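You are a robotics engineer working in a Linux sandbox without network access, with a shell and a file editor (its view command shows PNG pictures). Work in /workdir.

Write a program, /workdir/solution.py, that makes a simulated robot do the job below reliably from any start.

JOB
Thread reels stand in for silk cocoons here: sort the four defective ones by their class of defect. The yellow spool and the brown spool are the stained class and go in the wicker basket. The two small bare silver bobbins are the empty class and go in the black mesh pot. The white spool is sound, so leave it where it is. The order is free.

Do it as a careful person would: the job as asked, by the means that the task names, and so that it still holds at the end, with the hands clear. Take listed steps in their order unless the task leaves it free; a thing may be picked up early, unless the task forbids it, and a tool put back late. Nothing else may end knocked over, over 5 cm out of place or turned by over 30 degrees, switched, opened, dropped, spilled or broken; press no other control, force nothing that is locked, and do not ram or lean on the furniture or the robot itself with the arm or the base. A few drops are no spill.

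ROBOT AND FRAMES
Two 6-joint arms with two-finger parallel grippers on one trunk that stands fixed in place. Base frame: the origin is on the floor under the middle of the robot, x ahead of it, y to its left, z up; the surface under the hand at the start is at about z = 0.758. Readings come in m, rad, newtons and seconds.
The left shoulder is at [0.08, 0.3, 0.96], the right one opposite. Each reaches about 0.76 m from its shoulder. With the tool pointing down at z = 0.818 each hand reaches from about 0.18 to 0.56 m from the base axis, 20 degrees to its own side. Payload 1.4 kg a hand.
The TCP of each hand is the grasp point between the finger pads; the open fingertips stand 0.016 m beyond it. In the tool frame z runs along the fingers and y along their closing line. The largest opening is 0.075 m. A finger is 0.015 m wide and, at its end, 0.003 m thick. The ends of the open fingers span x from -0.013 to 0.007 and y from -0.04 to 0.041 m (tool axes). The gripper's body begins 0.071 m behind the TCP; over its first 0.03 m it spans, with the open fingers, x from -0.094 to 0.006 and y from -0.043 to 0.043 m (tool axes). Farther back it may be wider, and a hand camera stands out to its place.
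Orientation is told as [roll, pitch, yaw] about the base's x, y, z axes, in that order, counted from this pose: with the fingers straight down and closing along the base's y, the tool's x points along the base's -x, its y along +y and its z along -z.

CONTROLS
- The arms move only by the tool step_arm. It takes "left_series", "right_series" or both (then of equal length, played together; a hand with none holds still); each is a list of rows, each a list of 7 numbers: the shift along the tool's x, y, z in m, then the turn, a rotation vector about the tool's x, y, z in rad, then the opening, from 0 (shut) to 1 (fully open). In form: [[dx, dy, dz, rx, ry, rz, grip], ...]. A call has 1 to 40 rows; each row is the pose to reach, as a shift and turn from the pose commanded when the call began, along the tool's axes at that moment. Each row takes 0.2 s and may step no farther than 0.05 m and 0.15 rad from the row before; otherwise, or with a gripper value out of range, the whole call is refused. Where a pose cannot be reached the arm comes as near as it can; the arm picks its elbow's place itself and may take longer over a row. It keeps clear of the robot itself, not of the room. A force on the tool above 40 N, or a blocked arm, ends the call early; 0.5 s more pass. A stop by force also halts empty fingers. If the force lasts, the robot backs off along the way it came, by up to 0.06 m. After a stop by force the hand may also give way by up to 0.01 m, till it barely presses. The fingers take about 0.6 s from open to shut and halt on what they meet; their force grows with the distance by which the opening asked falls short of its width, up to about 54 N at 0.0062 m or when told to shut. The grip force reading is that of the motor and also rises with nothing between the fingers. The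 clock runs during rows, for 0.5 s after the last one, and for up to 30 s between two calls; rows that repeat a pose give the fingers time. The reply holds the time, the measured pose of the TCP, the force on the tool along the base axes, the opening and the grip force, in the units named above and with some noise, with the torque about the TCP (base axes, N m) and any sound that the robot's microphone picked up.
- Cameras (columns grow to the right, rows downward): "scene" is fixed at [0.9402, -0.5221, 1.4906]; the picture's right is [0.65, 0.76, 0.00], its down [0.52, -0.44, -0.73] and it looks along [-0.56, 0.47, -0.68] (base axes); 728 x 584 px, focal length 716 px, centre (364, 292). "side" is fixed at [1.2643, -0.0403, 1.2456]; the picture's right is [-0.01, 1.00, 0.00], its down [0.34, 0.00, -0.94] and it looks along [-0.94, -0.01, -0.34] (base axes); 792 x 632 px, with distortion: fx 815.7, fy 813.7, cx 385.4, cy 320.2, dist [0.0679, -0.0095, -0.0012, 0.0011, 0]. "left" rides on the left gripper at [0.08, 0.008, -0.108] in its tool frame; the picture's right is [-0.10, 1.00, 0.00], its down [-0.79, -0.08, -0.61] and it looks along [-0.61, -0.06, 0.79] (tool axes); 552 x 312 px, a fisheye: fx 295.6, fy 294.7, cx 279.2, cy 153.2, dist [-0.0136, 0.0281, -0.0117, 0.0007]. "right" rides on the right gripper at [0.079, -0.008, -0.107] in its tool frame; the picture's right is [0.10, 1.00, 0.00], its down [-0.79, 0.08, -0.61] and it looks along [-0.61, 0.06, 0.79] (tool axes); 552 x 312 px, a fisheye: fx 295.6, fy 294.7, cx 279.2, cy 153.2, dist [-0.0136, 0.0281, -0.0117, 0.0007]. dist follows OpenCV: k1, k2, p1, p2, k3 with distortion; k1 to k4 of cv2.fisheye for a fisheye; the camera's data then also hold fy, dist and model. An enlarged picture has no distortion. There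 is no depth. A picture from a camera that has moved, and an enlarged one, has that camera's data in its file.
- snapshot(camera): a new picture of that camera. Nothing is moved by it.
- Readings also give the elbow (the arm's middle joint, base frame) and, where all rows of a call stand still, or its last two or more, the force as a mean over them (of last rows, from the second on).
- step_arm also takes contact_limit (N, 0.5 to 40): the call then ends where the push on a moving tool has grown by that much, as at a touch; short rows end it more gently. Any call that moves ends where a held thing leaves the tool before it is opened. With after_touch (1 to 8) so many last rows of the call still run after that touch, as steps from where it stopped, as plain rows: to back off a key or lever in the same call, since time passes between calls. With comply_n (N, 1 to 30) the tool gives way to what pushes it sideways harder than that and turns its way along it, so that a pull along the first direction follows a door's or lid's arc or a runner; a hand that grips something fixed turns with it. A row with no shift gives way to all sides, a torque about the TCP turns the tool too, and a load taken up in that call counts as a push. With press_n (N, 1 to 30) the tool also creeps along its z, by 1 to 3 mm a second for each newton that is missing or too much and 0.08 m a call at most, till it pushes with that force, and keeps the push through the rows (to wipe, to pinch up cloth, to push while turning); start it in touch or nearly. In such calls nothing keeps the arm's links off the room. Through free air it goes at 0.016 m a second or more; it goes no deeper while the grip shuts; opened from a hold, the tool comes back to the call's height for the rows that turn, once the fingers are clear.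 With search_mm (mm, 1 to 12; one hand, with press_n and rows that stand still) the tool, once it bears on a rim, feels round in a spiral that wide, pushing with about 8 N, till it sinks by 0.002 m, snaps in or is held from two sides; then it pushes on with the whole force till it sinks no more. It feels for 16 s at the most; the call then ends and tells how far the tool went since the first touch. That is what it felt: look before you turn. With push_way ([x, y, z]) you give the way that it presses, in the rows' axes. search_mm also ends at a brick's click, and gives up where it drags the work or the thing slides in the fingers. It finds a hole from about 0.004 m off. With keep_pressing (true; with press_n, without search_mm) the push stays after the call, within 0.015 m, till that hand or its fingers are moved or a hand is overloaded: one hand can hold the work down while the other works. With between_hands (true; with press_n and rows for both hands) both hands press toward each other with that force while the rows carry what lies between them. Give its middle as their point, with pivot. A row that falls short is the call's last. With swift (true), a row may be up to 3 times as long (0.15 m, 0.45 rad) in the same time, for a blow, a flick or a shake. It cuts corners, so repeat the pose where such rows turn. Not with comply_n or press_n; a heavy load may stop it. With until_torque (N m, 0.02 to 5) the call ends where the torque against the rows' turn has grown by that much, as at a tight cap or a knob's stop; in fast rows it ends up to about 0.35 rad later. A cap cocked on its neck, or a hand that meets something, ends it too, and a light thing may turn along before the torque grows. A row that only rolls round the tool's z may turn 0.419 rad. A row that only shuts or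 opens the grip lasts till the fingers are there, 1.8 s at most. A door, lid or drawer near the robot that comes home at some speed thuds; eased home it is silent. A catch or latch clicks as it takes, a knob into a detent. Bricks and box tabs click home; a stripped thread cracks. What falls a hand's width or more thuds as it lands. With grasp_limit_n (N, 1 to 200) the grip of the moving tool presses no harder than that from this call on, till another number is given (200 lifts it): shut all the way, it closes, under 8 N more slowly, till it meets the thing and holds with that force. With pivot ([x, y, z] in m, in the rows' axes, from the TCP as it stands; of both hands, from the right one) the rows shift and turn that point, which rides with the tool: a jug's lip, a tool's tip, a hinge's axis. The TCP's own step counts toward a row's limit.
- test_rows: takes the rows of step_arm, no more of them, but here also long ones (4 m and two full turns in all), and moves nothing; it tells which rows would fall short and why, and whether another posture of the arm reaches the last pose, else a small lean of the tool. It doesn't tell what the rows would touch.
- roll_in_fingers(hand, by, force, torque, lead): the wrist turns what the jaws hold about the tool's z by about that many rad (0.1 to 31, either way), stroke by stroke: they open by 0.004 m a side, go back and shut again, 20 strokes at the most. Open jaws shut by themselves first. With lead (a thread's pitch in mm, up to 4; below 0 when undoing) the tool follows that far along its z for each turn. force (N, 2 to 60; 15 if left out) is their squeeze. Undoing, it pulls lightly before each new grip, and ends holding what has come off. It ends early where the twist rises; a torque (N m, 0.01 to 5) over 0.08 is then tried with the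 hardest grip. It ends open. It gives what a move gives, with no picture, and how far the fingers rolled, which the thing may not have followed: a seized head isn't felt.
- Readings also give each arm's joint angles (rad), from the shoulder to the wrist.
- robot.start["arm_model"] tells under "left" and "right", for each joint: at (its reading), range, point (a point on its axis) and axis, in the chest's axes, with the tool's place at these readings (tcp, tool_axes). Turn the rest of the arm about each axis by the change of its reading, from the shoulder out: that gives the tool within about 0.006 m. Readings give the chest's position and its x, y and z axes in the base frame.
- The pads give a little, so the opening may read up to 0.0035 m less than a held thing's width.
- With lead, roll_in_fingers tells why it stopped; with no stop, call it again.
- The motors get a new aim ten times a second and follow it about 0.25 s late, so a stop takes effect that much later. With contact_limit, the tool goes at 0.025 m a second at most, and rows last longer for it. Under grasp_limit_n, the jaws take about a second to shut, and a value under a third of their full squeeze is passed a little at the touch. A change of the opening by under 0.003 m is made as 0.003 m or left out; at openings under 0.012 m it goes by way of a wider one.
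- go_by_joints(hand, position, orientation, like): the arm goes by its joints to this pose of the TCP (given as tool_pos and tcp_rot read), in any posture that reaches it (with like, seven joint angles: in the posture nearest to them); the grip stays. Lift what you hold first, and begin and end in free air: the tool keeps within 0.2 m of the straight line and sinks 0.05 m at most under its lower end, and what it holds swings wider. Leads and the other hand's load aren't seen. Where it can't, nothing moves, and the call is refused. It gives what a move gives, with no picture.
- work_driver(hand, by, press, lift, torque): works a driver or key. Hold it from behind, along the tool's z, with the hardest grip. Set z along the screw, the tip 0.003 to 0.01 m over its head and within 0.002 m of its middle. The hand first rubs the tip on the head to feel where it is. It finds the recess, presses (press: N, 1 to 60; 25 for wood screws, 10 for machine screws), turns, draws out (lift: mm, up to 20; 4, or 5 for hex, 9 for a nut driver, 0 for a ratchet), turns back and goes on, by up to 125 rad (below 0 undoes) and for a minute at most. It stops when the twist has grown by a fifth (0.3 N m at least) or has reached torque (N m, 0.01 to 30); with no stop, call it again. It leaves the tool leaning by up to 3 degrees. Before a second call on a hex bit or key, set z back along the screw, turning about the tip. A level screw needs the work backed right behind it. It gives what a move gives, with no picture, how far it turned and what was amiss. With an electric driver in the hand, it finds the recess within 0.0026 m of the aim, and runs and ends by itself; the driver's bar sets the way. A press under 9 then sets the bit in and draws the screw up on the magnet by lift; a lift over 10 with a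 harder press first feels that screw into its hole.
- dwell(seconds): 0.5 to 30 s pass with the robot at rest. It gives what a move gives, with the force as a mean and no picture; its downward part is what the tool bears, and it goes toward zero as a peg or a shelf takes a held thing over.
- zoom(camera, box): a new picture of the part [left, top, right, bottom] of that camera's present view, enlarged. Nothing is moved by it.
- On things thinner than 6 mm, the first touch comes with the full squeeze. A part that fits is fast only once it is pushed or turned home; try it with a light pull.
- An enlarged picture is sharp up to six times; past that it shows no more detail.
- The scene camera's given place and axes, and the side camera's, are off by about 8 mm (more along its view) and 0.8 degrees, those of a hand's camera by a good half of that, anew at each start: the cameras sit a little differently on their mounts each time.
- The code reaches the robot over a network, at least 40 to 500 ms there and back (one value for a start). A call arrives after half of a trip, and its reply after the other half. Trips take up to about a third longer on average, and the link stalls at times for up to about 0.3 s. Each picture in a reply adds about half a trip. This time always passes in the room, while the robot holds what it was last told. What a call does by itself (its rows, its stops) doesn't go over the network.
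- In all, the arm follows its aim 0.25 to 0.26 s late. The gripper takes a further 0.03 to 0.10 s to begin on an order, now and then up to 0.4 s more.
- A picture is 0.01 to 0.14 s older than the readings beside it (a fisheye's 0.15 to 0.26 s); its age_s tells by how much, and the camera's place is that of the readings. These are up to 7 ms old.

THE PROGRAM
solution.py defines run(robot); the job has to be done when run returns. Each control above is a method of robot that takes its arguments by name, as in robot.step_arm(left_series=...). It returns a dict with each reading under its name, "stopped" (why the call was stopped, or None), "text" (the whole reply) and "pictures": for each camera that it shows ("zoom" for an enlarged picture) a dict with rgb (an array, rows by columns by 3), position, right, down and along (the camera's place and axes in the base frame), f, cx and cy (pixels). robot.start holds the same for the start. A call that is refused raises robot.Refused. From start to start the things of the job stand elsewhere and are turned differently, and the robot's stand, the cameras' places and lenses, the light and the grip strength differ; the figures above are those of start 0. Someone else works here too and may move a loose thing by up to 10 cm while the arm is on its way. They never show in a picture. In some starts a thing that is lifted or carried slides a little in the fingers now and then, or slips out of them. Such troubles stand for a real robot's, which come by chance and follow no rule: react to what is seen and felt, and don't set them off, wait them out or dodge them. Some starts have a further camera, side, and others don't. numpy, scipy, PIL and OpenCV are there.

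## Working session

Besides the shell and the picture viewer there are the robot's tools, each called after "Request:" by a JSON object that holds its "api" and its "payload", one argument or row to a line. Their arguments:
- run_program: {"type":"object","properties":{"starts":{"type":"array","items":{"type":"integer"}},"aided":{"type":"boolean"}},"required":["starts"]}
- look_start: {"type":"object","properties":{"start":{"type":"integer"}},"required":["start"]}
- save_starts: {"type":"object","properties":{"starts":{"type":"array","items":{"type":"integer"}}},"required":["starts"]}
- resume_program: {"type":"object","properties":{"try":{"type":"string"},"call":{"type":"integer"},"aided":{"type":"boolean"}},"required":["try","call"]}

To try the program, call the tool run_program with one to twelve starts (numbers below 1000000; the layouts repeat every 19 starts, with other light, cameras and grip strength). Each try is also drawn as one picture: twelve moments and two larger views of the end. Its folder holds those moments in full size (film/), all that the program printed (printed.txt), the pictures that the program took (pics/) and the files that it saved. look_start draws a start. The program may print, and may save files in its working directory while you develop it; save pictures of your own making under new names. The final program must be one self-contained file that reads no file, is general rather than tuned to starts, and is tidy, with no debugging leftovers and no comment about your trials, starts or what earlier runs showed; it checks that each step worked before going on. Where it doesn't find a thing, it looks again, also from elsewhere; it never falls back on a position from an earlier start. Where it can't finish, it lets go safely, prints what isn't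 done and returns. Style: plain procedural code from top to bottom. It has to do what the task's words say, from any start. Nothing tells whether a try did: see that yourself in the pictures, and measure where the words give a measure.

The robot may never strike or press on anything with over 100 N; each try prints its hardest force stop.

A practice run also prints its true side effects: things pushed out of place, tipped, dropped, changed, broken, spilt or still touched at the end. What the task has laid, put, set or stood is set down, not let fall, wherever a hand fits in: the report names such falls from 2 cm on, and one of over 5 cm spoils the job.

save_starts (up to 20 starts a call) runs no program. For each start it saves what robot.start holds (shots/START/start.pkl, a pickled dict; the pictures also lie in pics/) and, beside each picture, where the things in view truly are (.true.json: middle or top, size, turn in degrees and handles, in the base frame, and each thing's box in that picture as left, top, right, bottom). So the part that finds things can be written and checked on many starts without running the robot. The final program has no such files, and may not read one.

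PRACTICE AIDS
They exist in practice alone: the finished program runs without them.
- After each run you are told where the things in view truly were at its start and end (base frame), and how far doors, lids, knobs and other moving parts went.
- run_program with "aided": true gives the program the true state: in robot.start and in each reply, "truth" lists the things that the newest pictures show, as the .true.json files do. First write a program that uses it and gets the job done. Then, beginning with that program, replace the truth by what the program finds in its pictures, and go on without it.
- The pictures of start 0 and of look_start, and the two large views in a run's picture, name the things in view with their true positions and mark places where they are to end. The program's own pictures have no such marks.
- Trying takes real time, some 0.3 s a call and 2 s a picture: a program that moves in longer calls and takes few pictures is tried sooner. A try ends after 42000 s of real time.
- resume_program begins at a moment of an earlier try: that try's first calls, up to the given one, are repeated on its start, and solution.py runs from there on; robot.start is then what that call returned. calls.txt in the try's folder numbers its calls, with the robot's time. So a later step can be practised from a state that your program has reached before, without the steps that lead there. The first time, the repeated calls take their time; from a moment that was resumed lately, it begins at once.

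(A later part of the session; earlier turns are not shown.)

View /workdir/runs/022_start113/film.png

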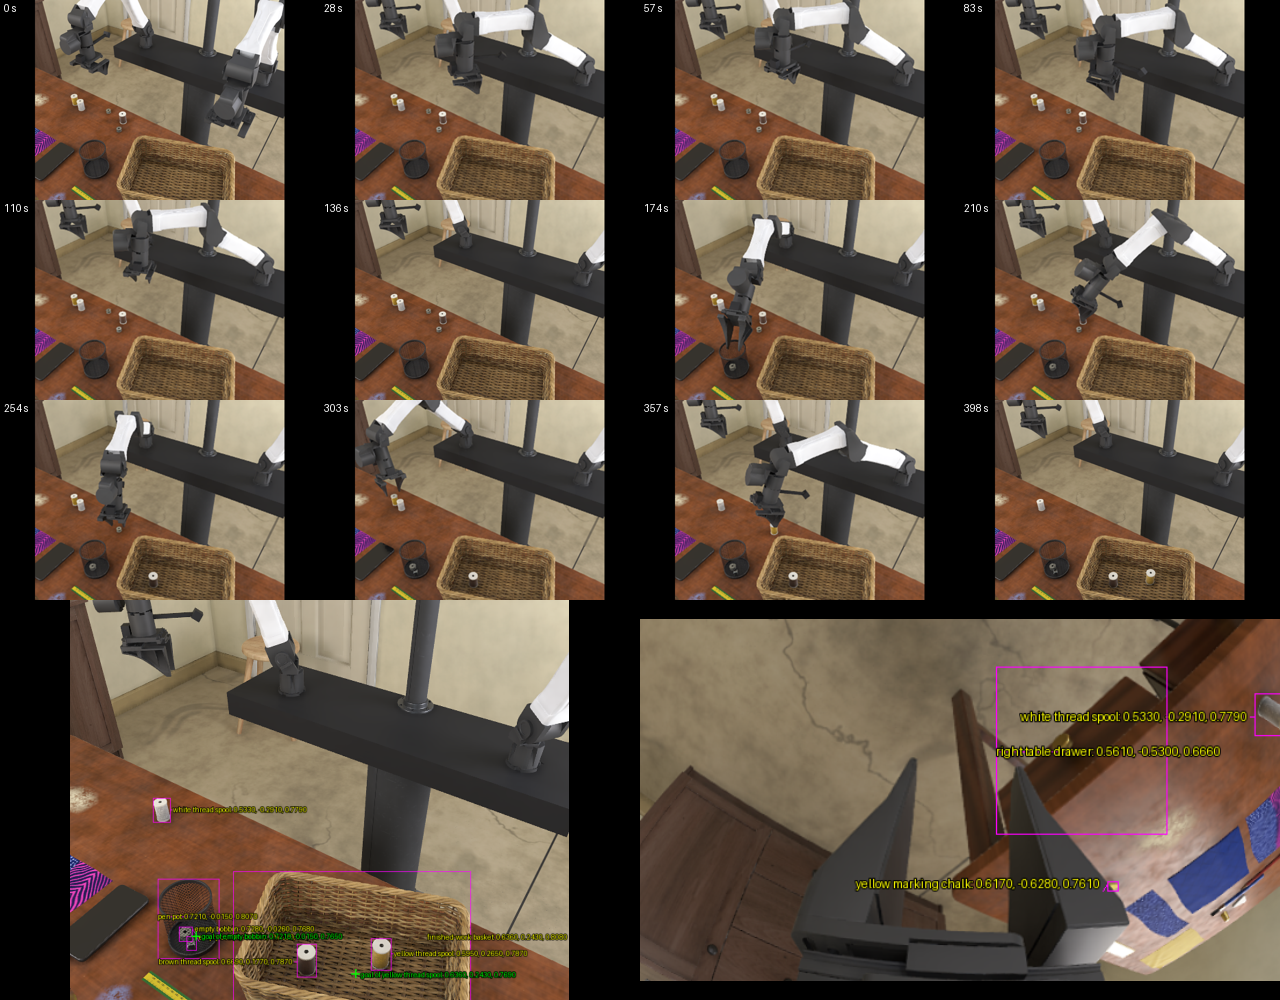

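```bash
cd /workdir && sed -n 250,356p solution.py && sed -n 850,1155p solution.py
```

```text
    hole = colours(pic, cap)[0][..., 0]
    tint = np.mean(np.abs(red - 0.03) + 0.5 * np.abs(yellow - 0.05), -1)
    return np.clip((light.min(-1) - hole) / 0.25, 0, 1) * np.clip(1.4 - tint / 0.2 - 2 * light.std(-1), 0, 1)


def reel_stain(pic, shape, centre, axis):
    """How much redder, yellower and darker a reel's thread is than its flange.

    A bobbin has no thread and gives 0. Colours that are no reel's give None.
    """
    eye = pic["position"]
    toward, front, side = reel_frame(centre, axis, eye)
    cap = centre + shape["height"] / 2 * toward
    out = np.array([np.cos(a) * front[0] + np.sin(a) * side[0] for a in np.linspace(-0.6, 0.6, 5)])
    if mirrors_table(shape, axis):
        core = centre + shape["core"] * out + np.linspace(-0.4, 0.4, 7)[:, None, None] * shape["height"] * toward
        core = core[beside_near_flange(shape, core, cap, toward, eye)]
        light, red, _ = colours(pic, np.vstack([core, cap + 0.5 * shape["hole"] * np.vstack([out, -out])]))
        ground = colours(pic, centre + 0.017 * ring(36) @ pic["axes"].T)
        plain = np.percentile(np.linalg.norm(np.diff(ground), axis=0), 70) < 0.1
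        return 0.0 if plain and np.median(np.abs(red)) < 0.25 and np.ptp(light) > 0.3 else None
    if toward[0] @ unit(eye - cap[0]) > 0.35:
        if flange_score(pic, shape, centre, axis) < 0.3:
            return None
        pale = colours(pic, cap + 0.66 * shape["radius"] * np.vstack([out, -out]))
    else:
        pale = colours(pic, cap - shape["flange"] / 2 * toward + shape["radius"] * out)
    pale = np.median(pale, axis=1)
    if shape is BOBBIN:
        return 0.0 if abs(pale[1]) < 0.25 else None
    thread = centre + shape["core"] * out + np.linspace(-0.38, 0.3, 9)[:, None, None] * shape["height"] * toward
    thread = thread[beside_near_flange(shape, thread, cap, toward, eye) & in_picture(pic, project(pic, thread))]
    if pale[0] < np.log(70 if pic["on_hand"] else 100) or abs(pale[1]) > 0.2 or len(thread) < 3:
        return None
    light, red, yellow = np.median(colours(pic, thread), axis=1) - pale
    return red + 0.3 * yellow - 0.15 * light if red > -0.1 and yellow > -0.15 else None


def fit_reel(pic, shape, centre, axis):
    """The reel that the edges show near a rough pose, or None. A close-up also measures its distance."""
    eye = pic["position"]
    ray = unit(centre - eye)
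    across = unit(np.cross(ray, [0.1, 0.2, 1.0]))
    moves = np.array([ray, across, np.cross(ray, across)])
    sideways = unit(np.cross(axis, ray + 0.01 * across))
    tips = np.array([sideways, np.cross(axis, sideways)])

    def pose(p):
        return centre + p[:3] @ moves, unit(axis + p[3:] @ tips)

    lean = (0.06 if pic["on_hand"] else 0.01) if axis[2] > 0.99 else 0.12
    depth = 0.012 if pic["on_hand"] else 0.04 if pic["enlarged"] else 0.003
    slack = 0.0008 if mirrors_table(shape, axis) else 0.0004
    params, support = fit_outline(pic, lambda p: reel_outline(shape, *pose(p), eye, 48), np.zeros(5),
                                  [depth, 0.003, 0.003, lean, lean], 0.0025, slack)
    if support < 0.55 or abs(params[0]) > 0.03 + depth:
        return None
    centre, axis = pose(params)
    stain, kind = reel_stain(pic, shape, centre, axis), None
    if stain is not None:
        sound = stain < LEAST_STAIN and abs(axis[2]) > 0.7
        kind = "bobbin" if shape is BOBBIN else "white spool" if sound else "stained spool"
    return {"kind": kind, "stain": stain, "centre": centre, "axis": axis, "support": support, "eye": eye}


def find_standing(pic, shape, centre, half, floor):
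    """Rough poses of the reels of one shape that stand in an area, best first."""
    places = grid(centre, half, 0.0015, floor + shape["height"] / 2)
    places = places[in_picture(pic, project(pic, places), 2)]
    rim = places + [0.66 * shape["radius"], 0, shape["height"] / 2]
    places = places[np.abs(colours(pic, rim)[1]) < 0.3]
    flange = flange_score(pic, shape, places, UP)
    places, flange = places[flange > 0.25], flange[flange > 0.25]
    if not len(places):
        return []
    scores = flange * edge_score(pic, *reel_outline(shape, places, UP, pic["position"], 24), 0.0015)
    return [(places[i], UP) for i in peaks(places, scores, 0.2, 0.012, 8)]


def find_lying(pic, shape, centre, half, floor):
    """Rough poses of the reels of one shape that lie on their side in an area, best first."""
    places = grid(centre, half, 0.0015, floor + shape["radius"])
    places = places[in_picture(pic, project(pic, places), 2)]
    colours(pic, pic["position"])
    light, red, yellow = np.moveaxis(pic["logs"], -1, 0)
    size = int(0.0035 * pic["f"] / np.linalg.norm(np.r_[centre[:2], floor] - pic["position"])) + 2
    pale = (np.abs(red) < 0.22) & (np.abs(yellow) < 0.3) & (light - cv2.erode(light, np.ones((size, size))) > 0.2)
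    pale = cv2.dilate(pale.astype(np.float32), np.ones((size, size)))
    found, axes, scores = [], [], []
    for axis in ring(24)[:12]:
        left = places
        for end, angle in itertools.product((-0.5, 0.5), (0.0, -0.8, 0.8)):
            _, front, side = reel_frame(left, axis, pic["position"])
            out = np.cos(angle) * front[:, 0] + np.sin(angle) * side[:, 0]
            left = left[sample(pale, project(pic, left + end * shape["height"] * axis + shape["radius"] * out)) > 0.5]
        left = left[::len(left) // 4000 + 1]
        if len(left):
            found.append(left)
            axes += [axis] * len(left)
            scores.append(edge_score(pic, *reel_outline(shape, left, axis, pic["position"], 24), 0.0015))
    if not found:
        return []
    found = np.vstack(found)
    return [(found[i], axes[i]) for i in peaks(found, np.concatenate(scores), 0.35, 0.004, 10)]


def find_reels(pic, centre, half, floor=TABLE, finders=(find_standing,)):
# ---------------------------------------------------------------- looking

def prepared(job, camera, pic, enlarged=False):
    """A picture with its camera's pose on the map."""
    pic = dict(pic, on_hand=camera in SIDE, enlarged=enlarged, cast=job.cast[camera])
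    if camera in SIDE:
        position, axes = map_pose(job, camera)
        pic["position"], pic["axes"] = position + axes @ job.eye[camera], axes @ job.eye_axes[camera]
    else:
        pic["position"], pic["axes"] = pic["position"] + job.scene_shift, camera_axes(pic)
    return pic


def picture(job, camera):
    return prepared(job, camera, job.robot.snapshot(camera=camera)["pictures"][camera])


def overview(job):
    """The scene camera's picture with both arms out of the way."""
    for hand in SIDE:
        park(job, hand)
    return picture(job, "scene")


def close_up(job, camera, point, radius):
    """An enlarged picture of what lies within radius of a point; None if the point is out of view."""
    view = prepared(job, camera, job.robot.start["pictures"][camera])
    pixel = project(view, point)
    half = radius * view["f"] / np.linalg.norm(point - view["position"])
    if not in_picture(view, pixel, -half / 3):
        return None
    box = np.r_[np.maximum(pixel - half, 0), np.minimum(pixel + half, view["rgb"].shape[1::-1])]
    return prepared(job, camera, job.robot.zoom(camera=camera, box=np.round(box).tolist())["pictures"]["zoom"], True)


def calibrate(job, hand):
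    """Finds where the hand's camera really sits from how it sees the open fingers."""
    position, axes = map_pose(job, hand)
    pic = close_up(job, hand, position, 0.03 + jaw_width(job, hand) / 2)
    points, tangents = [], []
    for side in (-1, 1):
        corners = (FINGER_OUTLINE + [0, jaw_width(job, hand) / 2, 0]) * [1, side, 1]
        for a, b, count in zip(corners[:-1], corners[1:], (10, 5, 3, 12, 6)):
            points += list(np.linspace(a, b, count + 2)[1:-1])
            tangents += [unit(b - a)] * count
    points, tangents = position + np.array(points) @ axes.T, np.array(tangents) @ axes.T
    seen = np.ones(len(points), bool)
    offsets = grid([0, 0], 0.0238, 0.0014, np.arange(-7, 8) * 0.003) @ pic["axes"].T
    scores = edge_score(pic, points + offsets[:, None], tangents, seen, 0.001)
    fits = [fit_outline(pic, lambda o: (points + o, tangents, seen), offsets[i], [0.003] * 3, 0.0015)
            for i in peaks(offsets, scores, 0.0, 0.005, 4)]
    offset, support = max(fits, key=lambda fit: fit[1])
    if support > max(job.eye_support[hand], 0.55):
        job.eye[hand], job.eye_support[hand] = job.eye[hand] - offset @ axes, support


def sight(job, camera, reel, doubt, other_axes=()):
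    """The reel as a close-up shows it within doubt of where it is thought to be, or None.

    A clear outline close to that place counts even where the colours, given as "looks", do not agree.
    """
    shape, centre = SHAPES[reel["kind"]], reel["centre"]
    pic = close_up(job, camera, centre, doubt + 0.012 + shape["height"] / 2)
    if pic is None:
        return None
    places = centre + grid([0, 0], min(doubt, 0.02), 0.0012, 0.0) @ pic["axes"].T
    poses = []
    for axis in (reel["axis"], *other_axes):
        scores = edge_score(pic, *reel_outline(shape, places, axis, pic["position"], 24), 0.0012)
        poses += [(places[i], axis) for i in peaks(places, scores, 0.2, 0.004, 3)]
    if stands(reel):
        poses += find_standing(pic, shape, centre, doubt, centre[2] - shape["height"] / 2)[:4]
    elif doubt > 0.02:
        poses += find_lying(pic, shape, centre, doubt, centre[2] - shape["radius"])[:6]
    best, most = None, 0.0
    for fit in filter(None, (fit_reel(pic, shape, *pose) for pose in poses)):
        aside = np.linalg.norm(np.cross(fit["centre"] - centre, unit(centre - pic["position"])))
        agrees = fit["kind"] == reel["kind"]
        merit = fit["support"] + 0.1 * agrees - 4 * aside
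        if fit["support"] > (0.7 if agrees else 0.8) and (agrees or aside < 0.02) and merit > most:
            best, most = dict(fit, kind=reel["kind"], looks=fit["kind"]), merit
    return best


def identify(job, camera, rough):
    """A roughly found reel as a close-up shows and names it, ready for the map; None if it is none."""
    seen = sight(job, camera, rough, 0.008)
    if not seen or not seen["looks"] or seen["support"] < 0.76:
        return None
    reel = dict(at_rest(job, dict(seen, kind=seen["looks"])), stain=seen["stain"])
    return None if reel["kind"] == "bobbin" and reel["sorted"] else reel


def align(job, hand, reel, seen, trust):
    """Corrects the arm's shift, and by the share trust its lean, so that the reel as seen falls on the map's."""
    position, axes = map_pose(job, hand)
    in_tool = (seen["centre"] - position) @ axes
    tip = np.cross(UP, seen["axis"] * np.sign(seen["axis"][2]))
    if stands(reel) and np.linalg.norm(tip) < 0.15:
        job.lean[hand] = job.lean[hand] @ turn(trust * (0.5 if reel["kind"] == "bobbin" else 1) * tip)
    position, axes = map_pose(job, hand)
    job.shift[hand] = job.shift[hand] + position + axes @ in_tool - reel["centre"]


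def look_from_above(job, hand, point, but=None, skip=0):
    """Brings the hand's camera to bear on a point, from the first side with a free view, skipping some."""
    poses = []
    for twist in (0.0, 0.6, -0.6, 1.1, -1.1):
        yaw = bearing(job, hand, point) + twist
        position = np.r_[point[:2] - 0.095 * np.array([np.cos(yaw), np.sin(yaw)]), TABLE]
        poses.append(raised(job, hand, (position, tool_axes(yaw, 0.1)), TABLE + 0.155))
    free = [pose for pose in poses if view_clearance(job, pose, point, but) > 0.012] or poses
    travel(job, hand, free[skip % len(free)])
    if job.eye_support[hand] < 0.85:
        calibrate(job, hand)


def register(job, hand, point):
    """Shifts an arm so that the group of reels in its camera's view falls on the map's, if two or more agree."""
    seen = [at_rest(job, reel) for reel in find_reels(picture(job, hand), point, 0.22)]
    shifts = np.array([new["centre"] - old["centre"] for new in seen for old in job.reels
                       if new["kind"] == old["kind"] and distance(new, old) < 0.12]).reshape(-1, 3)
    votes = np.sum(np.linalg.norm(shifts[:, None] - shifts, axis=2) < 0.02, axis=1)
    if np.any(votes > 1):
        job.shift[hand] = job.shift[hand] + shifts[np.argmax(votes - 5 * np.linalg.norm(shifts, axis=1))]


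def approach(job, hand, reel):
    """Finds a mapped reel with the hand's camera and ties the arm to the map by it.

    A large difference counts as the arm's error only if the scene camera shows the reel unmoved,
    now or in the next survey.
    """
    place = reel["centre"]
    look_from_above(job, hand, place, reel, len(failures_at(job, reel)))
    if hand not in job.aligned:
        register(job, hand, place)
    seen = sight(job, hand, reel, 0.075)
    if not seen or seen["looks"] not in (None, reel["kind"]):
        lose_track(job, reel)
    if distance(seen, reel) > 0.018 and not confirmed(job, place) and not sight(job, "scene", reel, 0.003):
        reel.update(at_rest(job, seen))
        question(job, reel["kind"], place)
    align(job, hand, reel, seen, 0.7)
    job.aligned.add(hand)
    if other(hand) not in job.aligned:
        job.shift[other(hand)] = job.shift[hand] * [1, 1, 0]


# ---------------------------------------------------------------- keeping the map

def distance(reel, another):
    return np.linalg.norm(reel["centre"] - another["centre"])


def floor_at(job, point):
    """The height of the table or, inside the basket, of its floor."""
    return TABLE + BASKET_FLOOR * (job.basket is not None and basket_depth(job, point) > 0)


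def at_rest(job, seen):
    """A reel for the map: upright or flat, and slid along the line of sight until it rests on the floor."""
    shape = SHAPES[seen["kind"]]
    height = floor_at(job, seen["centre"]) + (shape["height"] / 2 if stands(seen) else shape["radius"])
    ray = seen["centre"] - seen["eye"]
    centre = seen["eye"] + ray * (height - seen["eye"][2]) / ray[2]
    if seen["kind"] == "bobbin":
        inside = job.pot is not None and np.linalg.norm((centre - job.pot)[:2]) < POT_RADIUS
    else:
        inside = floor_at(job, centre) > TABLE
    return {"kind": seen["kind"], "centre": centre, "axis": UP if stands(seen) else unit(seen["axis"] * [1, 1, 0]),
            "sorted": bool(inside)}


def remember(job, seen):
    """Puts the reels that were seen on the map; of the old ones, those least like them fill up the count."""
    reels = []
    for kind, count in STOCK.items():
        count -= bool(job.grasp and job.grasp["held"]["kind"] == kind)
        new = [reel for reel in seen if reel["kind"] == kind]
        old = [reel for reel in job.reels if reel["kind"] == kind
               and all(distance(reel, n) > 0.018 or reel["sorted"] != n["sorted"] for n in new)]
        old.sort(key=lambda reel: (not reel["sorted"], -min((distance(reel, n) for n in new), default=0)))
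        reels += (new + old)[:count]
    job.reels = reels


def lose_track(job, reel):
    """Takes a reel off the map and breaks off, so that it is searched for from that place outward."""
    job.reels = [r for r in job.reels if r is not reel]
    job.hints.append(reel["centre"])
    raise Setback(f"the {reel['kind']} is not to be seen where it was")


def question(job, name, place):
    """Breaks off for a new survey because a thing seems to have left its place."""
    job.questioned = place[:2]
    raise Setback(f"the {name} is not where it was")


def confirmed(job, place):
    """Whether this place was questioned and the survey since then has found the thing still there."""
    return np.linalg.norm(place[:2] - job.questioned) < 0.006


def gauge_scene(job):
    """Corrects the scene camera's distance by the size at which it sees the spools, and maps the bare wood."""
    pic = overview(job)
    spools = [sight(job, "scene", reel, 0.008) for reel in find_reels(pic, *WORK_AREA) if reel["kind"] != "bobbin"]
    errors = [spool["centre"][2] - TABLE - SPOOL["height"] / 2 for spool in spools if spool]
    if errors:
        correction = -np.median(errors) * pic["axes"][:, 2] / pic["axes"][2, 2]
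        job.scene_shift, pic["position"] = job.scene_shift + correction, pic["position"] + correction
    places = grid([0.6, 0.0], [0.4, 0.7], 0.005, TABLE)
    wood = in_picture(pic, project(pic, places)) & is_wood(pic, places)
    mask = wood.reshape(-1, len(np.unique(places[:, 0]))).astype(np.uint8)
    _, patches, sizes, _ = cv2.connectedComponentsWithStats(cv2.erode(mask, np.ones((3, 3))))
    top = np.isin(patches.ravel(), 1 + np.flatnonzero(sizes[1:, cv2.CC_STAT_AREA] > 300))
    if not top.any():
        raise Setback("the table is not to be seen")
    job.wood = places[wood, :2]
    job.table_outline = cv2.convexHull((places[top, :2] * 1000).astype(np.float32))


def survey(job):
    """Brings the map up to date with what the scene camera sees."""
    pic = overview(job)
    basket = find_basket(pic)
    if basket is not None:
        for reel in job.reels:
            if reel["sorted"] and reel["kind"] != "bobbin":
                reel["centre"] = reel["centre"] + np.r_[basket[:2] - job.basket[:2], 0]
        job.basket = basket
    pot, score = find_pot(pic, *WORK_AREA)
    if score > 0.33:
        job.pot = pot
    seen = []
    for rough in find_reels(pic, *WORK_AREA):
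        if job.pot is not None and np.linalg.norm((rough["centre"] - job.pot)[:2]) < POT_RADIUS:
            continue
        known = [r for r in job.reels if distance(r, rough) < 0.003 and stands(r)]
        reel = known[0] if known else identify(job, "scene", rough)
        if reel:
            seen.append(reel)
        elif not job.searched:
            job.hints.append(rough["centre"])
    spools = sorted((reel for reel in seen if reel["kind"] != "bobbin"), key=lambda reel: reel.get("stain", 1.0))
    if len(spools) == 3:
        for reel, kind in zip(spools, ("white spool", "stained spool", "stained spool")):
            reel["kind"] = kind
    remember(job, seen)


def lacking(job):
    """The things that are not on the map."""
    kinds = [reel["kind"] for reel in job.reels]
    return ([kind for kind, count in STOCK.items() if kinds.count(kind) < count]
            + ["pot"] * (job.pot is None) + ["basket"] * (job.basket is None))


def inspect(job, camera, point):
    """Adds to the map what it lacks and a close-up shows round a point, standing or lying."""
    pic = close_up(job, camera, point, 0.12)
    if pic is None:
        return
    if job.pot is None:
        pot, score = find_pot(pic, point, 0.08)
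        job.pot = np.r_[pot[:2], TABLE] if score > 0.5 else None
    if job.basket is None and camera in SIDE:
        job.basket = find_basket(picture(job, camera))
    for rough in find_reels(pic, point, 0.085, floor_at(job, point), (find_standing, find_lying)):
        if rough["kind"] in lacking(job) and all(distance(rough, reel) > 0.02 for reel in job.reels):
            reel = identify(job, camera, rough)
            if reel and reel["kind"] in lacking(job):
                job.reels.append(reel)


def search(job):
    """Looks for what the map lacks, from the likeliest places outward, with the scene camera and the hands."""
    hints = np.array([[*hint[:2], TABLE] for hint in job.hints or [WORK_AREA[0]]])
    cells = np.vstack([hints, grid(*WORK_AREA, 0.14, TABLE)])
    far = np.linalg.norm(cells[:, None] - hints, axis=2).min(1)
    on_left = cells[:, 1] > 0.05
    for (low, high), by_hand in itertools.product(((0, 0.01), (0.01, 0.22), (0.22, 2)), (False, True)):
        band = np.flatnonzero((far >= low) & (far < high))
        for i in sorted(band, key=lambda i: (by_hand and on_left[i], far[i])):
            if not lacking(job):
                return
            hand = "left" if on_left[i] else "right"
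            park(job, other(hand))
            if not by_hand:
                park(job, hand)
                inspect(job, "scene", cells[i])
                continue
            if not job.aligned and job.reels:
                approach(job, hand, min(job.reels, key=lambda reel: np.linalg.norm(reel["centre"] - job.pivot[hand])))
            job.opening[hand] = 0.06
            look_from_above(job, hand, cells[i])
            inspect(job, hand, cells[i])


# ---------------------------------------------------------------- the steps of the job

def pick(job, reel, grasp):
    """Takes a reel, correcting the hand by its camera all the way down."""
    hand, (position, axes) = grasp["hand"], grasp["pose"]
```

```bash
cd /workdir && python3 - <<'E'
from PIL import Image, ImageDraw
d='runs/022_start113/pics/'
names=['018_zoom','020_zoom','022_zoom','032_zoom','034_zoom','044_zoom','046_zoom','056_zoom','063_zoom','102_zoom','105_zoom','108_zoom']
W=320
im=Image.new('RGB',(W*4,W*3))
for i,n in enumerate(names):
    p=Image.open(d+n+'.png').convert('RGB'); p.thumbnail((W,W))
    ImageDraw.Draw(p).text((3,3),n,fill=(255,255,0))
    im.paste(p,((i%4)*W,(i//4)*W))
im.save('/tmp/s113.png')
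E
sed -n 1,70p runs/022_start113/calls.txt | cut -c1-160
```

```text
1 1.3 s step_arm
2 5.2 s step_arm
3 6.5 s step_arm
4 10.0 s step_arm
5 10.2 s snapshot
6 11.5 s zoom
7 12.1 s zoom
8 12.6 s zoom
9 13.2 s snapshot
10 14.7 s zoom
11 15.3 s zoom
12 15.8 s zoom
13 16.4 s zoom
14 17.0 s zoom
15 28.4 s step_arm
16 28.6 s zoom
17 29.3 s snapshot
18 30.0 s zoom
19 32.9 s step_arm
20 33.2 s zoom
21 35.4 s step_arm
22 36.7 s step_arm
23 43.6 s step_arm
24 43.8 s snapshot
25 45.5 s zoom
26 56.9 s step_arm
27 57.1 s zoom
28 60.1 s step_arm
29 60.3 s zoom
30 62.3 s step_arm
31 63.5 s step_arm
32 70.2 s step_arm
33 70.4 s snapshot
34 72.0 s zoom
35 83.1 s step_arm
36 83.3 s zoom
37 85.9 s step_arm
38 86.2 s zoom
39 88.2 s step_arm
40 89.3 s step_arm
41 96.0 s step_arm
42 96.2 s snapshot
43 97.8 s zoom
44 109.7 s step_arm
45 109.8 s zoom
46 116.7 s step_arm
47 116.9 s snapshot
48 118.5 s zoom
49 129.8 s step_arm
50 130.0 s zoom
51 136.2 s step_arm
52 136.4 s snapshot
53 138.0 s zoom
54 144.3 s step_arm
55 144.5 s zoom
56 145.2 s snapshot
57 146.0 s zoom
58 148.6 s step_arm
59 148.8 s zoom
60 150.7 s step_arm
61 151.0 s zoom
62 152.7 s step_arm
63 153.8 s step_arm
64 154.0 s zoom
65 157.3 s step_arm
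66 159.0 s step_arm
67 160.3 s step_arm
68 160.6 s zoom
69 164.5 s step_arm
70 165.8 s step_arm
```

View /tmp/s113.png

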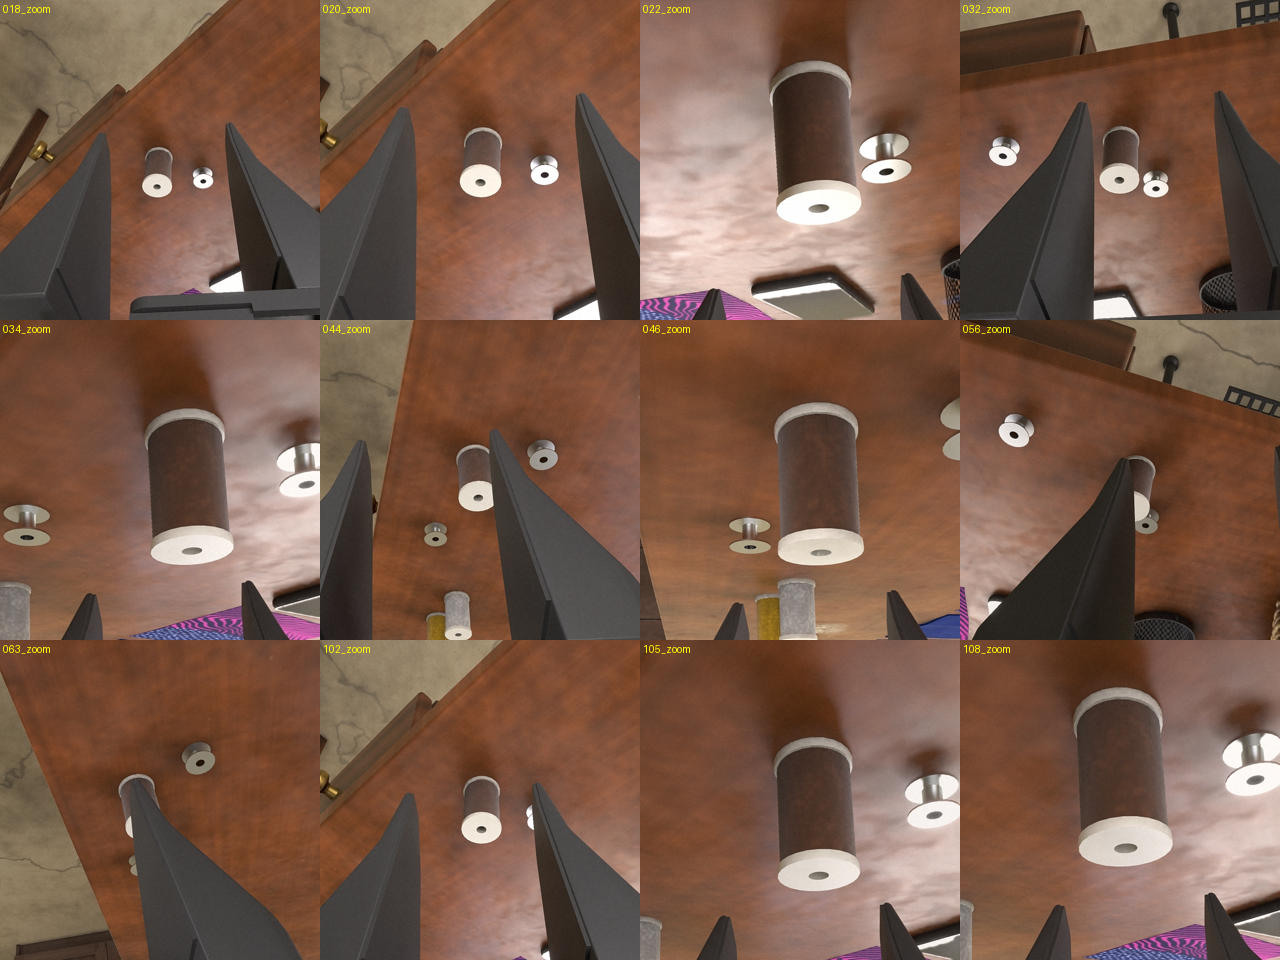

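```bash
cd /workdir && sed -n 1,250p solution.py
```

```text
"""Sorts thread reels: the stained spools into the wicker basket, the empty bobbins into the mesh pot.

The scene camera gives a rough map of the table. The camera on the hand then measures each reel and
the pot against the fingertips, so the arm's own errors drop out. A reel whose container is out of
the reach of the hand that can take it is stood on a free spot of the table for the other hand.
Lengths are in metres and angles in radians.
"""
import itertools
from types import SimpleNamespace

import cv2
import numpy as np
from scipy.optimize import minimize
from scipy.spatial.transform import Rotation

UP = np.array([0.0, 0.0, 1.0])

# The table: its height, the tint of its wood, and the middle and half size of the area that is searched.
TABLE = 0.758
WOOD_TINT = (0.45, 0.39)
WORK_AREA = ([0.56, -0.05], [0.28, 0.55])

# The things. The yellow and the brown spool are one class: their thread is tinted by LEAST_STAIN or more.
SPOOL = {"radius": 0.014, "height": 0.043, "flange": 0.0027, "core": 0.0127, "hole": 0.0034}
BOBBIN = {"radius": 0.010, "height": 0.012, "flange": 0.0008, "core": 0.0034, "hole": 0.003}
SHAPES = {"stained spool": SPOOL, "white spool": SPOOL, "bobbin": BOBBIN}
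STOCK = {"stained spool": 2, "white spool": 1, "bobbin": 2}
CONTAINER = {"stained spool": "basket", "bobbin": "pot"}
LEAST_STAIN = 0.21
POT_RADIUS, POT_HEIGHT = 0.040, 0.098
BASKET_RIM, BASKET_FOOT = np.array([0.160, 0.110]), np.array([0.138, 0.088])
BASKET_HEIGHT, BASKET_FLOOR, BASKET_CORNER, BASKET_WALL = 0.100, 0.008, 0.035, 0.014

# The robot.
FINGERS_DOWN = np.diag([-1.0, 1.0, -1.0])
SIDE = {"left": 1, "right": -1}
FULL_OPENING = 0.075
GRIP_FORCE = 20
UPPER_ARM, FOREARM, WRIST_LINK = 0.264, 0.252, 0.074

# The hand in its tool frame: the camera's place, the outline of a finger as the camera sees it, the
# finger's sections (z, farthest x, thickness) and the point where the wrist's last two axes cross.
HAND_CAMERA = np.array([0.080, 0.008, -0.108])
FINGER_OUTLINE = np.array([[-0.025, 0.0001, -0.005], [-0.0055, 0, 0.016], [0.0065, 0, 0.016],
                           [0.0065, 0.0026, 0.016], [0.007, 0.0078, -0.0122], [0.007, 0.0141, -0.028]])
FINGER_SECTIONS = [(0.016, -0.006, 0.003), (0.007, -0.014, 0.005), (-0.002, -0.022, 0.006),
                   (-0.012, -0.031, 0.008), (-0.021, -0.039, 0.012), (-0.030, -0.046, 0.015),
                   (-0.040, -0.061, 0.018), (-0.051, -0.094, 0.022), (-0.068, -0.094, 0.022)]
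WRIST = np.array([-0.044, 0.0, -0.167])

ROUNDS = 30


class Setback(Exception):
    """A step did not work out; the robot has to look again before it goes on."""


# ---------------------------------------------------------------- cameras

def unit(v):
    return v / (np.linalg.norm(v, axis=-1, keepdims=True) + 1e-12)


def turn(rotvec):
    return Rotation.from_rotvec(rotvec).as_matrix()


def camera_axes(pic):
    u, _, vt = np.linalg.svd(np.array([pic["right"], pic["down"], pic["along"]]).T)
    return u @ vt


def project(pic, points):
    """Pixel (column, row) of base-frame points."""
    x, y, z = np.moveaxis((points - pic["position"]) @ pic["axes"], -1, 0)
    if pic.get("model") == "fisheye":
        k = pic["dist"]
        r = np.hypot(x, y) + 1e-12
        t = np.arctan2(r, z)
        t2 = np.minimum(t * t, 2.5)
        s = t * (1 + t2 * (k[0] + t2 * (k[1] + t2 * (k[2] + t2 * k[3])))) / r
    else:
        s = 1 / np.maximum(z, 1e-3)
        if "dist" in pic:
            r2 = np.minimum((x * x + y * y) * s * s, 1.0)
            s = s * (1 + r2 * (pic["dist"][0] + r2 * pic["dist"][1]))
    return np.stack([pic["f"] * x * s + pic["cx"], pic.get("fy", pic["f"]) * y * s + pic["cy"]], -1)


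def in_picture(pic, pixels, border=0):
    size = np.array(pic["rgb"].shape[1::-1])
    return np.all((pixels >= border) & (pixels <= size - 1 - border), axis=-1)


def sample(image, pixels):
    """Interpolated image values at an array of pixels."""
    flat = pixels.reshape(-1, 2).astype(np.float32)
    count = len(flat)
    sheet = np.pad(flat, ((0, 1024 - count % 1024), (0, 0))).reshape(-1, 1024, 2)
    values = cv2.remap(image, sheet, None, cv2.INTER_LINEAR, borderMode=cv2.BORDER_REPLICATE)
    return values.reshape(-1, *image.shape[2:])[:count].reshape(pixels.shape[:-1] + image.shape[2:])


def fit_outline(pic, outline, start, spread, reach, slack=0.0004):
    """Moves a model's outline onto the picture's edges.

    outline(params) gives points, their tangents and which of them are seen. spread is how far
    each parameter is expected to be off, reach how far the first search for an edge goes.
    Returns the parameters and the share of the outline that lies within slack of an edge.
    """
    image = cv2.GaussianBlur(np.sqrt(pic["rgb"].astype(np.float32)), (0, 0), 1.0)
    params, spread = np.array(start, float), np.array(spread, float)
    scale = pic["f"] / np.linalg.norm(outline(params)[0].mean(0) - pic["position"])
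    for width in np.geomspace(max(reach * scale, 4.0), 3.0, 9):
        points, tangents, seen = outline(params)
        pixels = project(pic, points)
        normals = unit(project(pic, points + 1e-4 * tangents) - pixels)[:, ::-1] * [1, -1]
        steps = np.arange(-np.ceil(width) - 1, np.ceil(width) + 1.5, 0.5)
        profile = sample(image, pixels[:, None] + steps[:, None] * normals[:, None])
        slope = np.linalg.norm(profile[:, 4:] - profile[:, :-4], axis=2)
        steps = steps[2:-2]
        best = np.argmax(slope * np.exp(-0.5 * (steps / width) ** 2), axis=1)
        near = np.abs(steps - steps[best, None]) <= 1.5
        shift = (slope ** 4 * near) @ steps / ((slope ** 4 * near).sum(1) + 1e-12)
        strength = slope[np.arange(len(best)), best]
        usable = seen & in_picture(pic, pixels, 2) & (strength > 0.5)
        edges = pixels + shift[:, None] * normals

        def misses(p):
            return np.sum((project(pic, outline(p)[0]) - edges) * normals, axis=1)

        for _ in range(3):
            miss = misses(params)
            slopes = np.array([(misses(params + 1e-3 * d) - miss) / 1e-3 for d in np.diag(spread)]).T
            noise = 0.3 * width
            weight = usable / (1 + (miss / noise) ** 2) ** 2 / noise ** 2 * 0.1
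            params -= spread * np.linalg.solve((slopes.T * weight) @ slopes + np.eye(len(params)),
                                               (slopes.T * weight) @ miss + (params - start) / spread)
    on_edge = usable & (np.abs(misses(params)) < max(1.0, slack * scale))
    return params, on_edge.sum() / max(seen.sum(), 1)


def edge_score(pic, points, tangents, seen, slack):
    """For many outlines at once: how much of each lies within about slack of an edge."""
    gap = max(1.0, slack * pic["f"] / np.linalg.norm(points.reshape(-1, 3).mean(0) - pic["position"]))
    key = ("soft", round(gap))
    if key not in pic:
        pic[key] = cv2.GaussianBlur(np.sqrt(pic["rgb"].astype(np.float32)), (0, 0), 0.5 * round(gap))
    pixels = project(pic, points)
    normals = gap * unit(project(pic, points + 1e-4 * tangents) - pixels)[..., ::-1] * [1, -1]
    jump = np.linalg.norm(sample(pic[key], pixels + normals) - sample(pic[key], pixels - normals), axis=-1)
    return np.sum(np.tanh(jump / 2.5) * seen * in_picture(pic, pixels), axis=-1) / np.sum(seen, axis=-1)


def colours(pic, points):
    """Log brightness, log red over green and log green over blue where the points show."""
    if "logs" not in pic:
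        r, g, b = np.moveaxis(np.log(cv2.GaussianBlur(pic["rgb"].astype(np.float32), (0, 0), 0.7) + 8), -1, 0)
        pic["logs"] = np.dstack([(r + g + b) / 3, r - g - pic["cast"][0], g - b - pic["cast"][1]])
    return np.moveaxis(sample(pic["logs"], project(pic, points)), -1, 0)


def is_wood(pic, points):
    _, red, yellow = colours(pic, points)
    return (red > 0.3) & (red + yellow > 0.55) & (yellow < 1.3 * red)


def colour_cast(pic):
    """How far the table's wood is from its usual tint in this camera."""
    pic = dict(pic, axes=camera_axes(pic), cast=(0.0, 0.0))
    places = grid([0.55, 0.0], [0.2, 0.7], 0.005, TABLE)
    places = places[in_picture(pic, project(pic, places)) & is_wood(pic, places)]
    if len(places) < 200:
        return 0.0, 0.0
    return tuple(np.clip(np.median(colours(pic, places)[1:], axis=1) - WOOD_TINT, -0.08, 0.08).tolist())


def grid(centre, half, step, z):
    """Evenly spaced points within half of a centre in x and y, at one height or several."""
    xs, ys = (np.arange(c - h, c + h + 1e-6, step) for c, h in zip(centre[:2], np.broadcast_to(half, 2)))
    return np.stack(np.meshgrid(xs, ys, z), -1).reshape(-1, 3)


def ring(count):
    """Level unit vectors all round."""
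    a = np.linspace(0, 2 * np.pi, count, endpoint=False)
    return np.c_[np.cos(a), np.sin(a), 0 * a]


def peaks(places, scores, least, apart, most):
    """Indices of the best scores whose places are well apart."""
    scores, found = scores.copy(), []
    while len(found) < most and len(scores) and scores.max() >= least:
        found.append(int(scores.argmax()))
        scores[np.linalg.norm(places - places[found[-1]], axis=1) < apart] = -np.inf
    return found


# ---------------------------------------------------------------- finding things in a picture
# A reel is a dict with its kind, its centre and its axis.

def reel_frame(centres, axis, eye):
    """The reel's axis toward the eye, and the directions across it toward the eye and sideways."""
    view = eye - centres
    axis = axis * np.where(view @ axis < 0, -1.0, 1.0)[..., None]
    side = unit(np.cross(axis, view))
    return axis[..., None, :], np.cross(side, axis)[..., None, :], side[..., None, :]


def beside_near_flange(shape, points, cap, axis, eye):
    """Which points of a reel its nearer flange does not hide."""
    part = np.sum((cap - points) * axis, -1) / np.maximum(np.sum((eye - points) * axis, -1), 1e-6)
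    return np.linalg.norm(points + part[..., None] * (eye - points) - cap, axis=-1) > 1.12 * shape["radius"]


def mirrors_table(shape, axis):
    """A lying bobbin's flanges mirror the table, so only their upper rims, the core and the hole stand out."""
    return shape is BOBBIN and abs(axis[2]) < 0.5


def reel_outline(shape, centres, axis, eye, count):
    """Rim and hole of the nearer flange, rim of the farther one, and the sides of the thread or the core."""
    mirrors = mirrors_table(shape, axis)
    axis, front, side = reel_frame(centres, axis, eye)
    centres = centres[..., None, :]
    cos, sin = ring(count)[:, :1], ring(count)[:, 1:2]
    out, around = cos * front + sin * side, cos * side - sin * front
    facing = np.sum(out * (eye - centres), -1) > shape["radius"]
    cap = centres + shape["height"] / 2 * axis
    along = centres + np.linspace(-0.42, 0.42, count // 4)[:, None] * shape["height"] * axis
    lean = np.minimum(shape["core"] / np.sum(front * (eye - centres), -1, keepdims=True), 1)
    flanks = [along + shape["core"] * (lean * front + s * np.sqrt(1 - lean ** 2) * side) for s in (-1, 1)]
    near = [cap + shape["radius"] * out - shape["flange"] * axis * facing[..., None],
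            cap + shape["hole"] * out[..., ::3, :]]
    far = np.concatenate([2 * centres - cap + shape["radius"] * out] + flanks, -2)
    tangents = [around, around[..., ::3, :], around] + [np.broadcast_to(axis, along.shape)] * 2
    flanked = np.full(along.shape[:-1], shape is SPOOL or mirrors)
    opening = np.sum(axis * unit(eye - cap), -1)
    seen = [facing | (opening > (0.9 if mirrors else 0)), (opening > 0.25) & np.ones_like(facing[..., ::3]),
            beside_near_flange(shape, far, cap, axis, eye) & np.concatenate([facing, flanked, flanked], -1)]
    return np.concatenate(near + [far], -2), np.concatenate(tangents, -2), np.concatenate(seen, -1)


def flange_score(pic, shape, centres, axis):
    """How much the nearer flange looks like an even, colourless disc with a dark hole."""
    axis, front, side = reel_frame(centres, axis, pic["position"])
    cap = centres[..., None, :] + shape["height"] / 2 * axis
    out = ring(8)[:, :1] * front + ring(8)[:, 1:2] * side
    light, red, yellow = colours(pic, cap + 0.66 * shape["radius"] * out)
    hole = colours(pic, cap)[0][..., 0]
```

```bash
cd /workdir && sed -n 1151,1355p solution.py; ls dev dev/src; cat dev/build.sh; cat runs/022_start113/pics/022_zoom.json
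```

```text
# ---------------------------------------------------------------- the steps of the job

def pick(job, reel, grasp):
    """Takes a reel, correcting the hand by its camera all the way down."""
    hand, (position, axes) = grasp["hand"], grasp["pose"]
    park(job, other(hand))
    job.opening[hand] = grasp["opening"]
    over = position + (grasp["rise"] + 0.012) * UP
    near = raised(job, hand, (over + axes @ [0.018, 0, -0.024], axes), over[2] + 0.025)
    try:
        approach(job, hand, reel)
        travel(job, hand, near, 0.02)
        for pose, within, doubt, trust in ((near, 0.008, 0.02, 0.7), ((over, axes), 0.003, 0.012, 0.7),
                                           (grasp["pose"], 0.003, 0.008, 0.0)):
            lower(job, hand, pose, within)
            seen = sight(job, hand, reel, doubt)
            if not seen or distance(seen, reel) > doubt:
                lose_track(job, reel)
            align(job, hand, reel, seen, trust)
        lower(job, hand, grasp["pose"], [0.003, 0.003, 0.0015 if reel["kind"] == "bobbin" else 0.003])
        set_grip(job, hand, 0.0, grasp_limit_n=GRIP_FORCE)
        if abs(jaw_width(job, hand) - grasp["width"]) > 0.005:
            set_grip(job, hand, grasp["opening"])
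            raise Setback(f"the fingers missed the {reel['kind']}")
    except Setback:
        job.failures.append({"centre": reel["centre"], "hand": hand, "yaw": grasp["yaw"]})
        raise
    place = np.r_[reel["centre"][:2], floor_at(job, reel["centre"])]
    job.grasp = dict(grasp, attempts=0, origin={"pose": grasp["pose"], "place": place, "yaw": grasp["yaw"]})
    job.reels = [r for r in job.reels if r is not reel]


def check_hold(job):
    """Makes sure that the reel is still in the fingers."""
    hand, kind = job.grasp["hand"], job.grasp["held"]["kind"]
    if jaw_width(job, hand) < 0.006:
        job.grasp = None
        job.hints.append(map_pose(job, hand)[0])
        raise Setback(f"the {kind} slipped out of the fingers")


def measure_hold(job):
    """Measures how the reel sits in the fingers, and the lean of the hand that brings it back as it stood."""
    check_hold(job)
    grasp, held = job.grasp, job.grasp["held"]
    position, axes = map_pose(job, grasp["hand"])
    reel = dict(held, centre=position + axes @ held["centre"], axis=axes @ held["axis"])
    seen = sight(job, grasp["hand"], reel, 0.015, [axes @ turn([0, a, 0]) @ held["axis"] for a in (-0.3, 0.3)])
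    if seen and abs((seen["centre"] - position) @ axes[:, 1]) < 0.008:
        axis = seen["axis"] @ axes * np.sign(seen["axis"] @ reel["axis"])
        grasp["tilt"] = np.clip(grasp["tilt"] + np.arcsin(np.cross(held["axis"], axis)[1]), 0.0, 0.95)
        grasp["held"] = dict(held, centre=(seen["centre"] - position) @ axes, axis=axis)


def let_go(job):
    """Opens the fingers a little; returns the reel as it was held last."""
    check_hold(job)
    hand, held = job.grasp["hand"], job.grasp["held"]
    position, axes = map_pose(job, hand)
    job.grasp = None
    job.hints.append(position)
    set_grip(job, hand, jaw_width(job, hand) + 0.016)
    centre = position + axes @ held["centre"]
    return dict(held, centre=centre, axis=axes @ held["axis"], eye=centre + UP)


def lift(job, hand, by):
    """Takes the hand straight up from what it has let go."""
    position, axes = map_pose(job, hand)
    settle(job, hand, raised(job, hand, (position, axes), position[2] + by), 0.008)


def set_down(job, end):
    """Lowers the held reel until the table or the basket's floor bears it, and lets go."""
    grasp, hand = job.grasp, job.grasp["hand"]
    position, axes = end["pose"]
    into_basket = floor_at(job, end["place"]) > TABLE
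    travel(job, hand, raised(job, hand, end["pose"], position[2] + (0.115 if into_basket else 0.03)))
    if into_basket and not confirmed(job, job.basket):
        basket = find_basket(picture(job, "scene"))
        if basket is not None and np.linalg.norm(basket[:2] - job.basket[:2]) > 0.025:
            question(job, "basket", job.basket)
    play(job, hand, [raised(job, hand, end["pose"], position[2] + 0.035)], 0.015)
    measure_hold(job)
    axes = tool_axes(end["yaw"], grasp["tilt"])
    position = resting_pose(grasp["held"], end["place"], axes)[0]
    lower(job, hand, (position + 0.012 * UP, axes), 0.005)
    for _ in range(4):
        before = map_pose(job, hand)[0][2]
        step_arm(job, hand, np.zeros((6, 6)), press_n=2, push_way=(-UP @ map_pose(job, hand)[1]).tolist())
        height = map_pose(job, hand)[0][2]
        if height < position[2] - 0.025:
            raise Setback("nothing bears the reel")
        if height > before - 0.002:
            break
    reel = let_go(job)
    lift(job, hand, 0.04)
    if not into_basket:
        job.relays.append(end["place"])
        reel = sight(job, hand, reel, 0.015)
        if not reel:
            raise Setback(f"the {grasp['held']['kind']} did not stay as it was set down")
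    job.reels.append(at_rest(job, reel))
    job.hints.pop()


def drop_in_pot(job, end):
    """Brings the held bobbin inside the pot's rim, checked by the hand's camera, and lets go."""
    grasp, hand = job.grasp, job.grasp["hand"]
    axes = tool_axes(end["yaw"], min(end["tilt"], 0.8))
    look = raised(job, hand, (job.pot + (POT_HEIGHT + 0.04) * UP - axes @ grasp["held"]["centre"], axes), TABLE)
    travel(job, hand, look, 0.02)
    settle(job, hand, look, 0.008)
    pot, score = find_pot(picture(job, hand), job.pot, 0.025 if confirmed(job, job.pot) else 0.1)
    if score > 0.45 and np.linalg.norm((pot - job.pot)[:2]) < 0.03:
        job.shift[hand] = job.shift[hand] + pot - job.pot
    elif not confirmed(job, job.pot):
        question(job, "pot", job.pot)
    measure_hold(job)
    position, axes = (pot_release(job, grasp, [end["twist"]], [end["tilt"]]) or end)["pose"]
    travel(job, hand, raised(job, hand, (position, axes), position[2] + 0.04), 0.015)
    for height in (0.025, 0.0):
        lower(job, hand, (position + height * UP, axes), 0.004)
    let_go(job)
    lift(job, hand, 0.04)
    job.reels.append({"kind": "bobbin", "centre": job.pot + 0.01 * UP, "axis": UP, "sorted": True})
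    job.hints.pop()


def deliver(job):
    """Takes the held reel to its container, or to the other hand's reach, or else back onto the table."""
    grasp, hand = job.grasp, job.grasp["hand"]
    grasp["attempts"] += 1
    settle(job, hand, raised(job, hand, map_pose(job, hand), TABLE + 0.06), 0.012)
    measure_hold(job)
    end = grasp["attempts"] <= 3 and best_end(job, grasp) or table_set_down(job, grasp, hand) or grasp["origin"]
    (set_down if "place" in end else drop_in_pot)(job, end)


def sort_next(job):
    """Moves one reel on its way; returns whether there was one that could be moved."""
    if not job.grasp:
        if lacking(job) and (job.hints or not job.searched):
            search(job)
        job.hints, job.searched = [], True
        reel, grasp = next_move(job)
        if not grasp:
            return False
        job.tries[reel["kind"]] += 1
        pick(job, reel, grasp)
    deliver(job)
    return True


def new_job(robot):
    """All that is known about the robot and the table; at first, nothing about the things on it."""
    pictures = robot.start["pictures"]
    job = SimpleNamespace(
        # The arms and what they hold.
        robot=robot, readings=robot.start, opening=dict.fromkeys(SIDE, FULL_OPENING), grasp=None,
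        pivot={hand: np.array([0.06, 0.3 * side, 0.96]) for hand, side in SIDE.items()},
        # The map.
        reels=[], pot=None, basket=None, wood=None, table_outline=None,
        # The errors of the arms and the cameras, as far as they are measured.
        shift={hand: np.zeros(3) for hand in SIDE}, lean={hand: np.eye(3) for hand in SIDE}, aligned=set(),
        eye={hand: HAND_CAMERA * [1, side, 1] for hand, side in SIDE.items()}, eye_support=dict.fromkeys(SIDE, 0.0),
        scene_shift=np.zeros(3), cast={camera: colour_cast(pic) for camera, pic in pictures.items()},
        # Where lost things may be, and what has been tried.
        hints=[], searched=False, questioned=np.zeros(2), failures=[], relays=[], tries=dict.fromkeys(STOCK, 0))
    job.eye_axes = {hand: read_pose(job, hand)[1].T @ camera_axes(pictures[hand]) for hand in SIDE}
    return job


def wind_up(job):
    """Puts back a reel that is still held, moves the hands clear and tells what is not done."""
    for _ in range(3):
        try:
            if job.grasp:
                set_down(job, job.grasp["origin"])
            for hand in SIDE:
                park(job, hand)
            break
        except (Setback, job.robot.Refused) as trouble:
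            print(f"Held up while moving clear: {trouble}")
    for kind, container in CONTAINER.items():
        missing = STOCK[kind] - sum(reel["kind"] == kind and reel["sorted"] for reel in job.reels)
        if missing:
            print(f"Not done: {missing} {kind} not known to be in the {container}.")


def run(robot):
    job = new_job(robot)
    for _ in range(ROUNDS):
        try:
            if job.wood is None:
                gauge_scene(job)
            if job.grasp:
                set_grip(job, job.grasp["hand"], 0.0)
                check_hold(job)
            survey(job)
            if not sort_next(job):
                break
        except (Setback, robot.Refused) as trouble:
            print(f"Looking again: {trouble}")
    wind_up(job)
dev:
a.png
b.png
build.sh
calib1.py
cam.py
common.py
devtrace.py
explib.py
fails.py
fr.py
geo.py
judge.py
kin.py
ld.py
lg.sh
m0.png
m1.png
m2.png
mont.py
nm.py
o1.txt
o2.txt
src
src_v1
src_v2
src_v3
src_v4
src_v5
st.py
sub.py
t_bask.py
t_cal.py
t_col.py
t_col2.py
t_cont.py
t_cont2.py
t_fit.py
t_ly.py
t_ly2.py
t_ly3.py
t_moved.py
t_plan.py
t_plan2.py
t_pot.py
t_pot2.py
t_reels.py
t_rim.py
t_scene.py
t_show.py
t_tip.py

dev/src:
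10_head.py
20_camera.py
30_find.py
35_containers.py
40_plan.py
50_move.py
60_look.py
70_task.py
#!/bin/bash
# build.sh [final]
cd /workdir/dev
if [ "$1" = final ]; then cat src/*.py | grep -v '^\s*trace(\|# trace($' > ../solution.py; else cat src/*.py devtrace.py > ../solution.py; fi
if [ "$1" = fake ]; then sed -i 's/^FAKE = False/FAKE = True/' ../solution.py; fi
python3 -m py_compile ../solution.py && wc -l ../solution.py
{"position": [0.335, -0.0729, 0.8733], "right": [0.2907, 0.9542, 0.0718], "down": [0.0547, -0.0915, 0.9943], "along": [0.9552, -0.2851, -0.0788], "f": 875.0, "cx": 280.1, "cy": 588.5, "age_s": 0.179}
```

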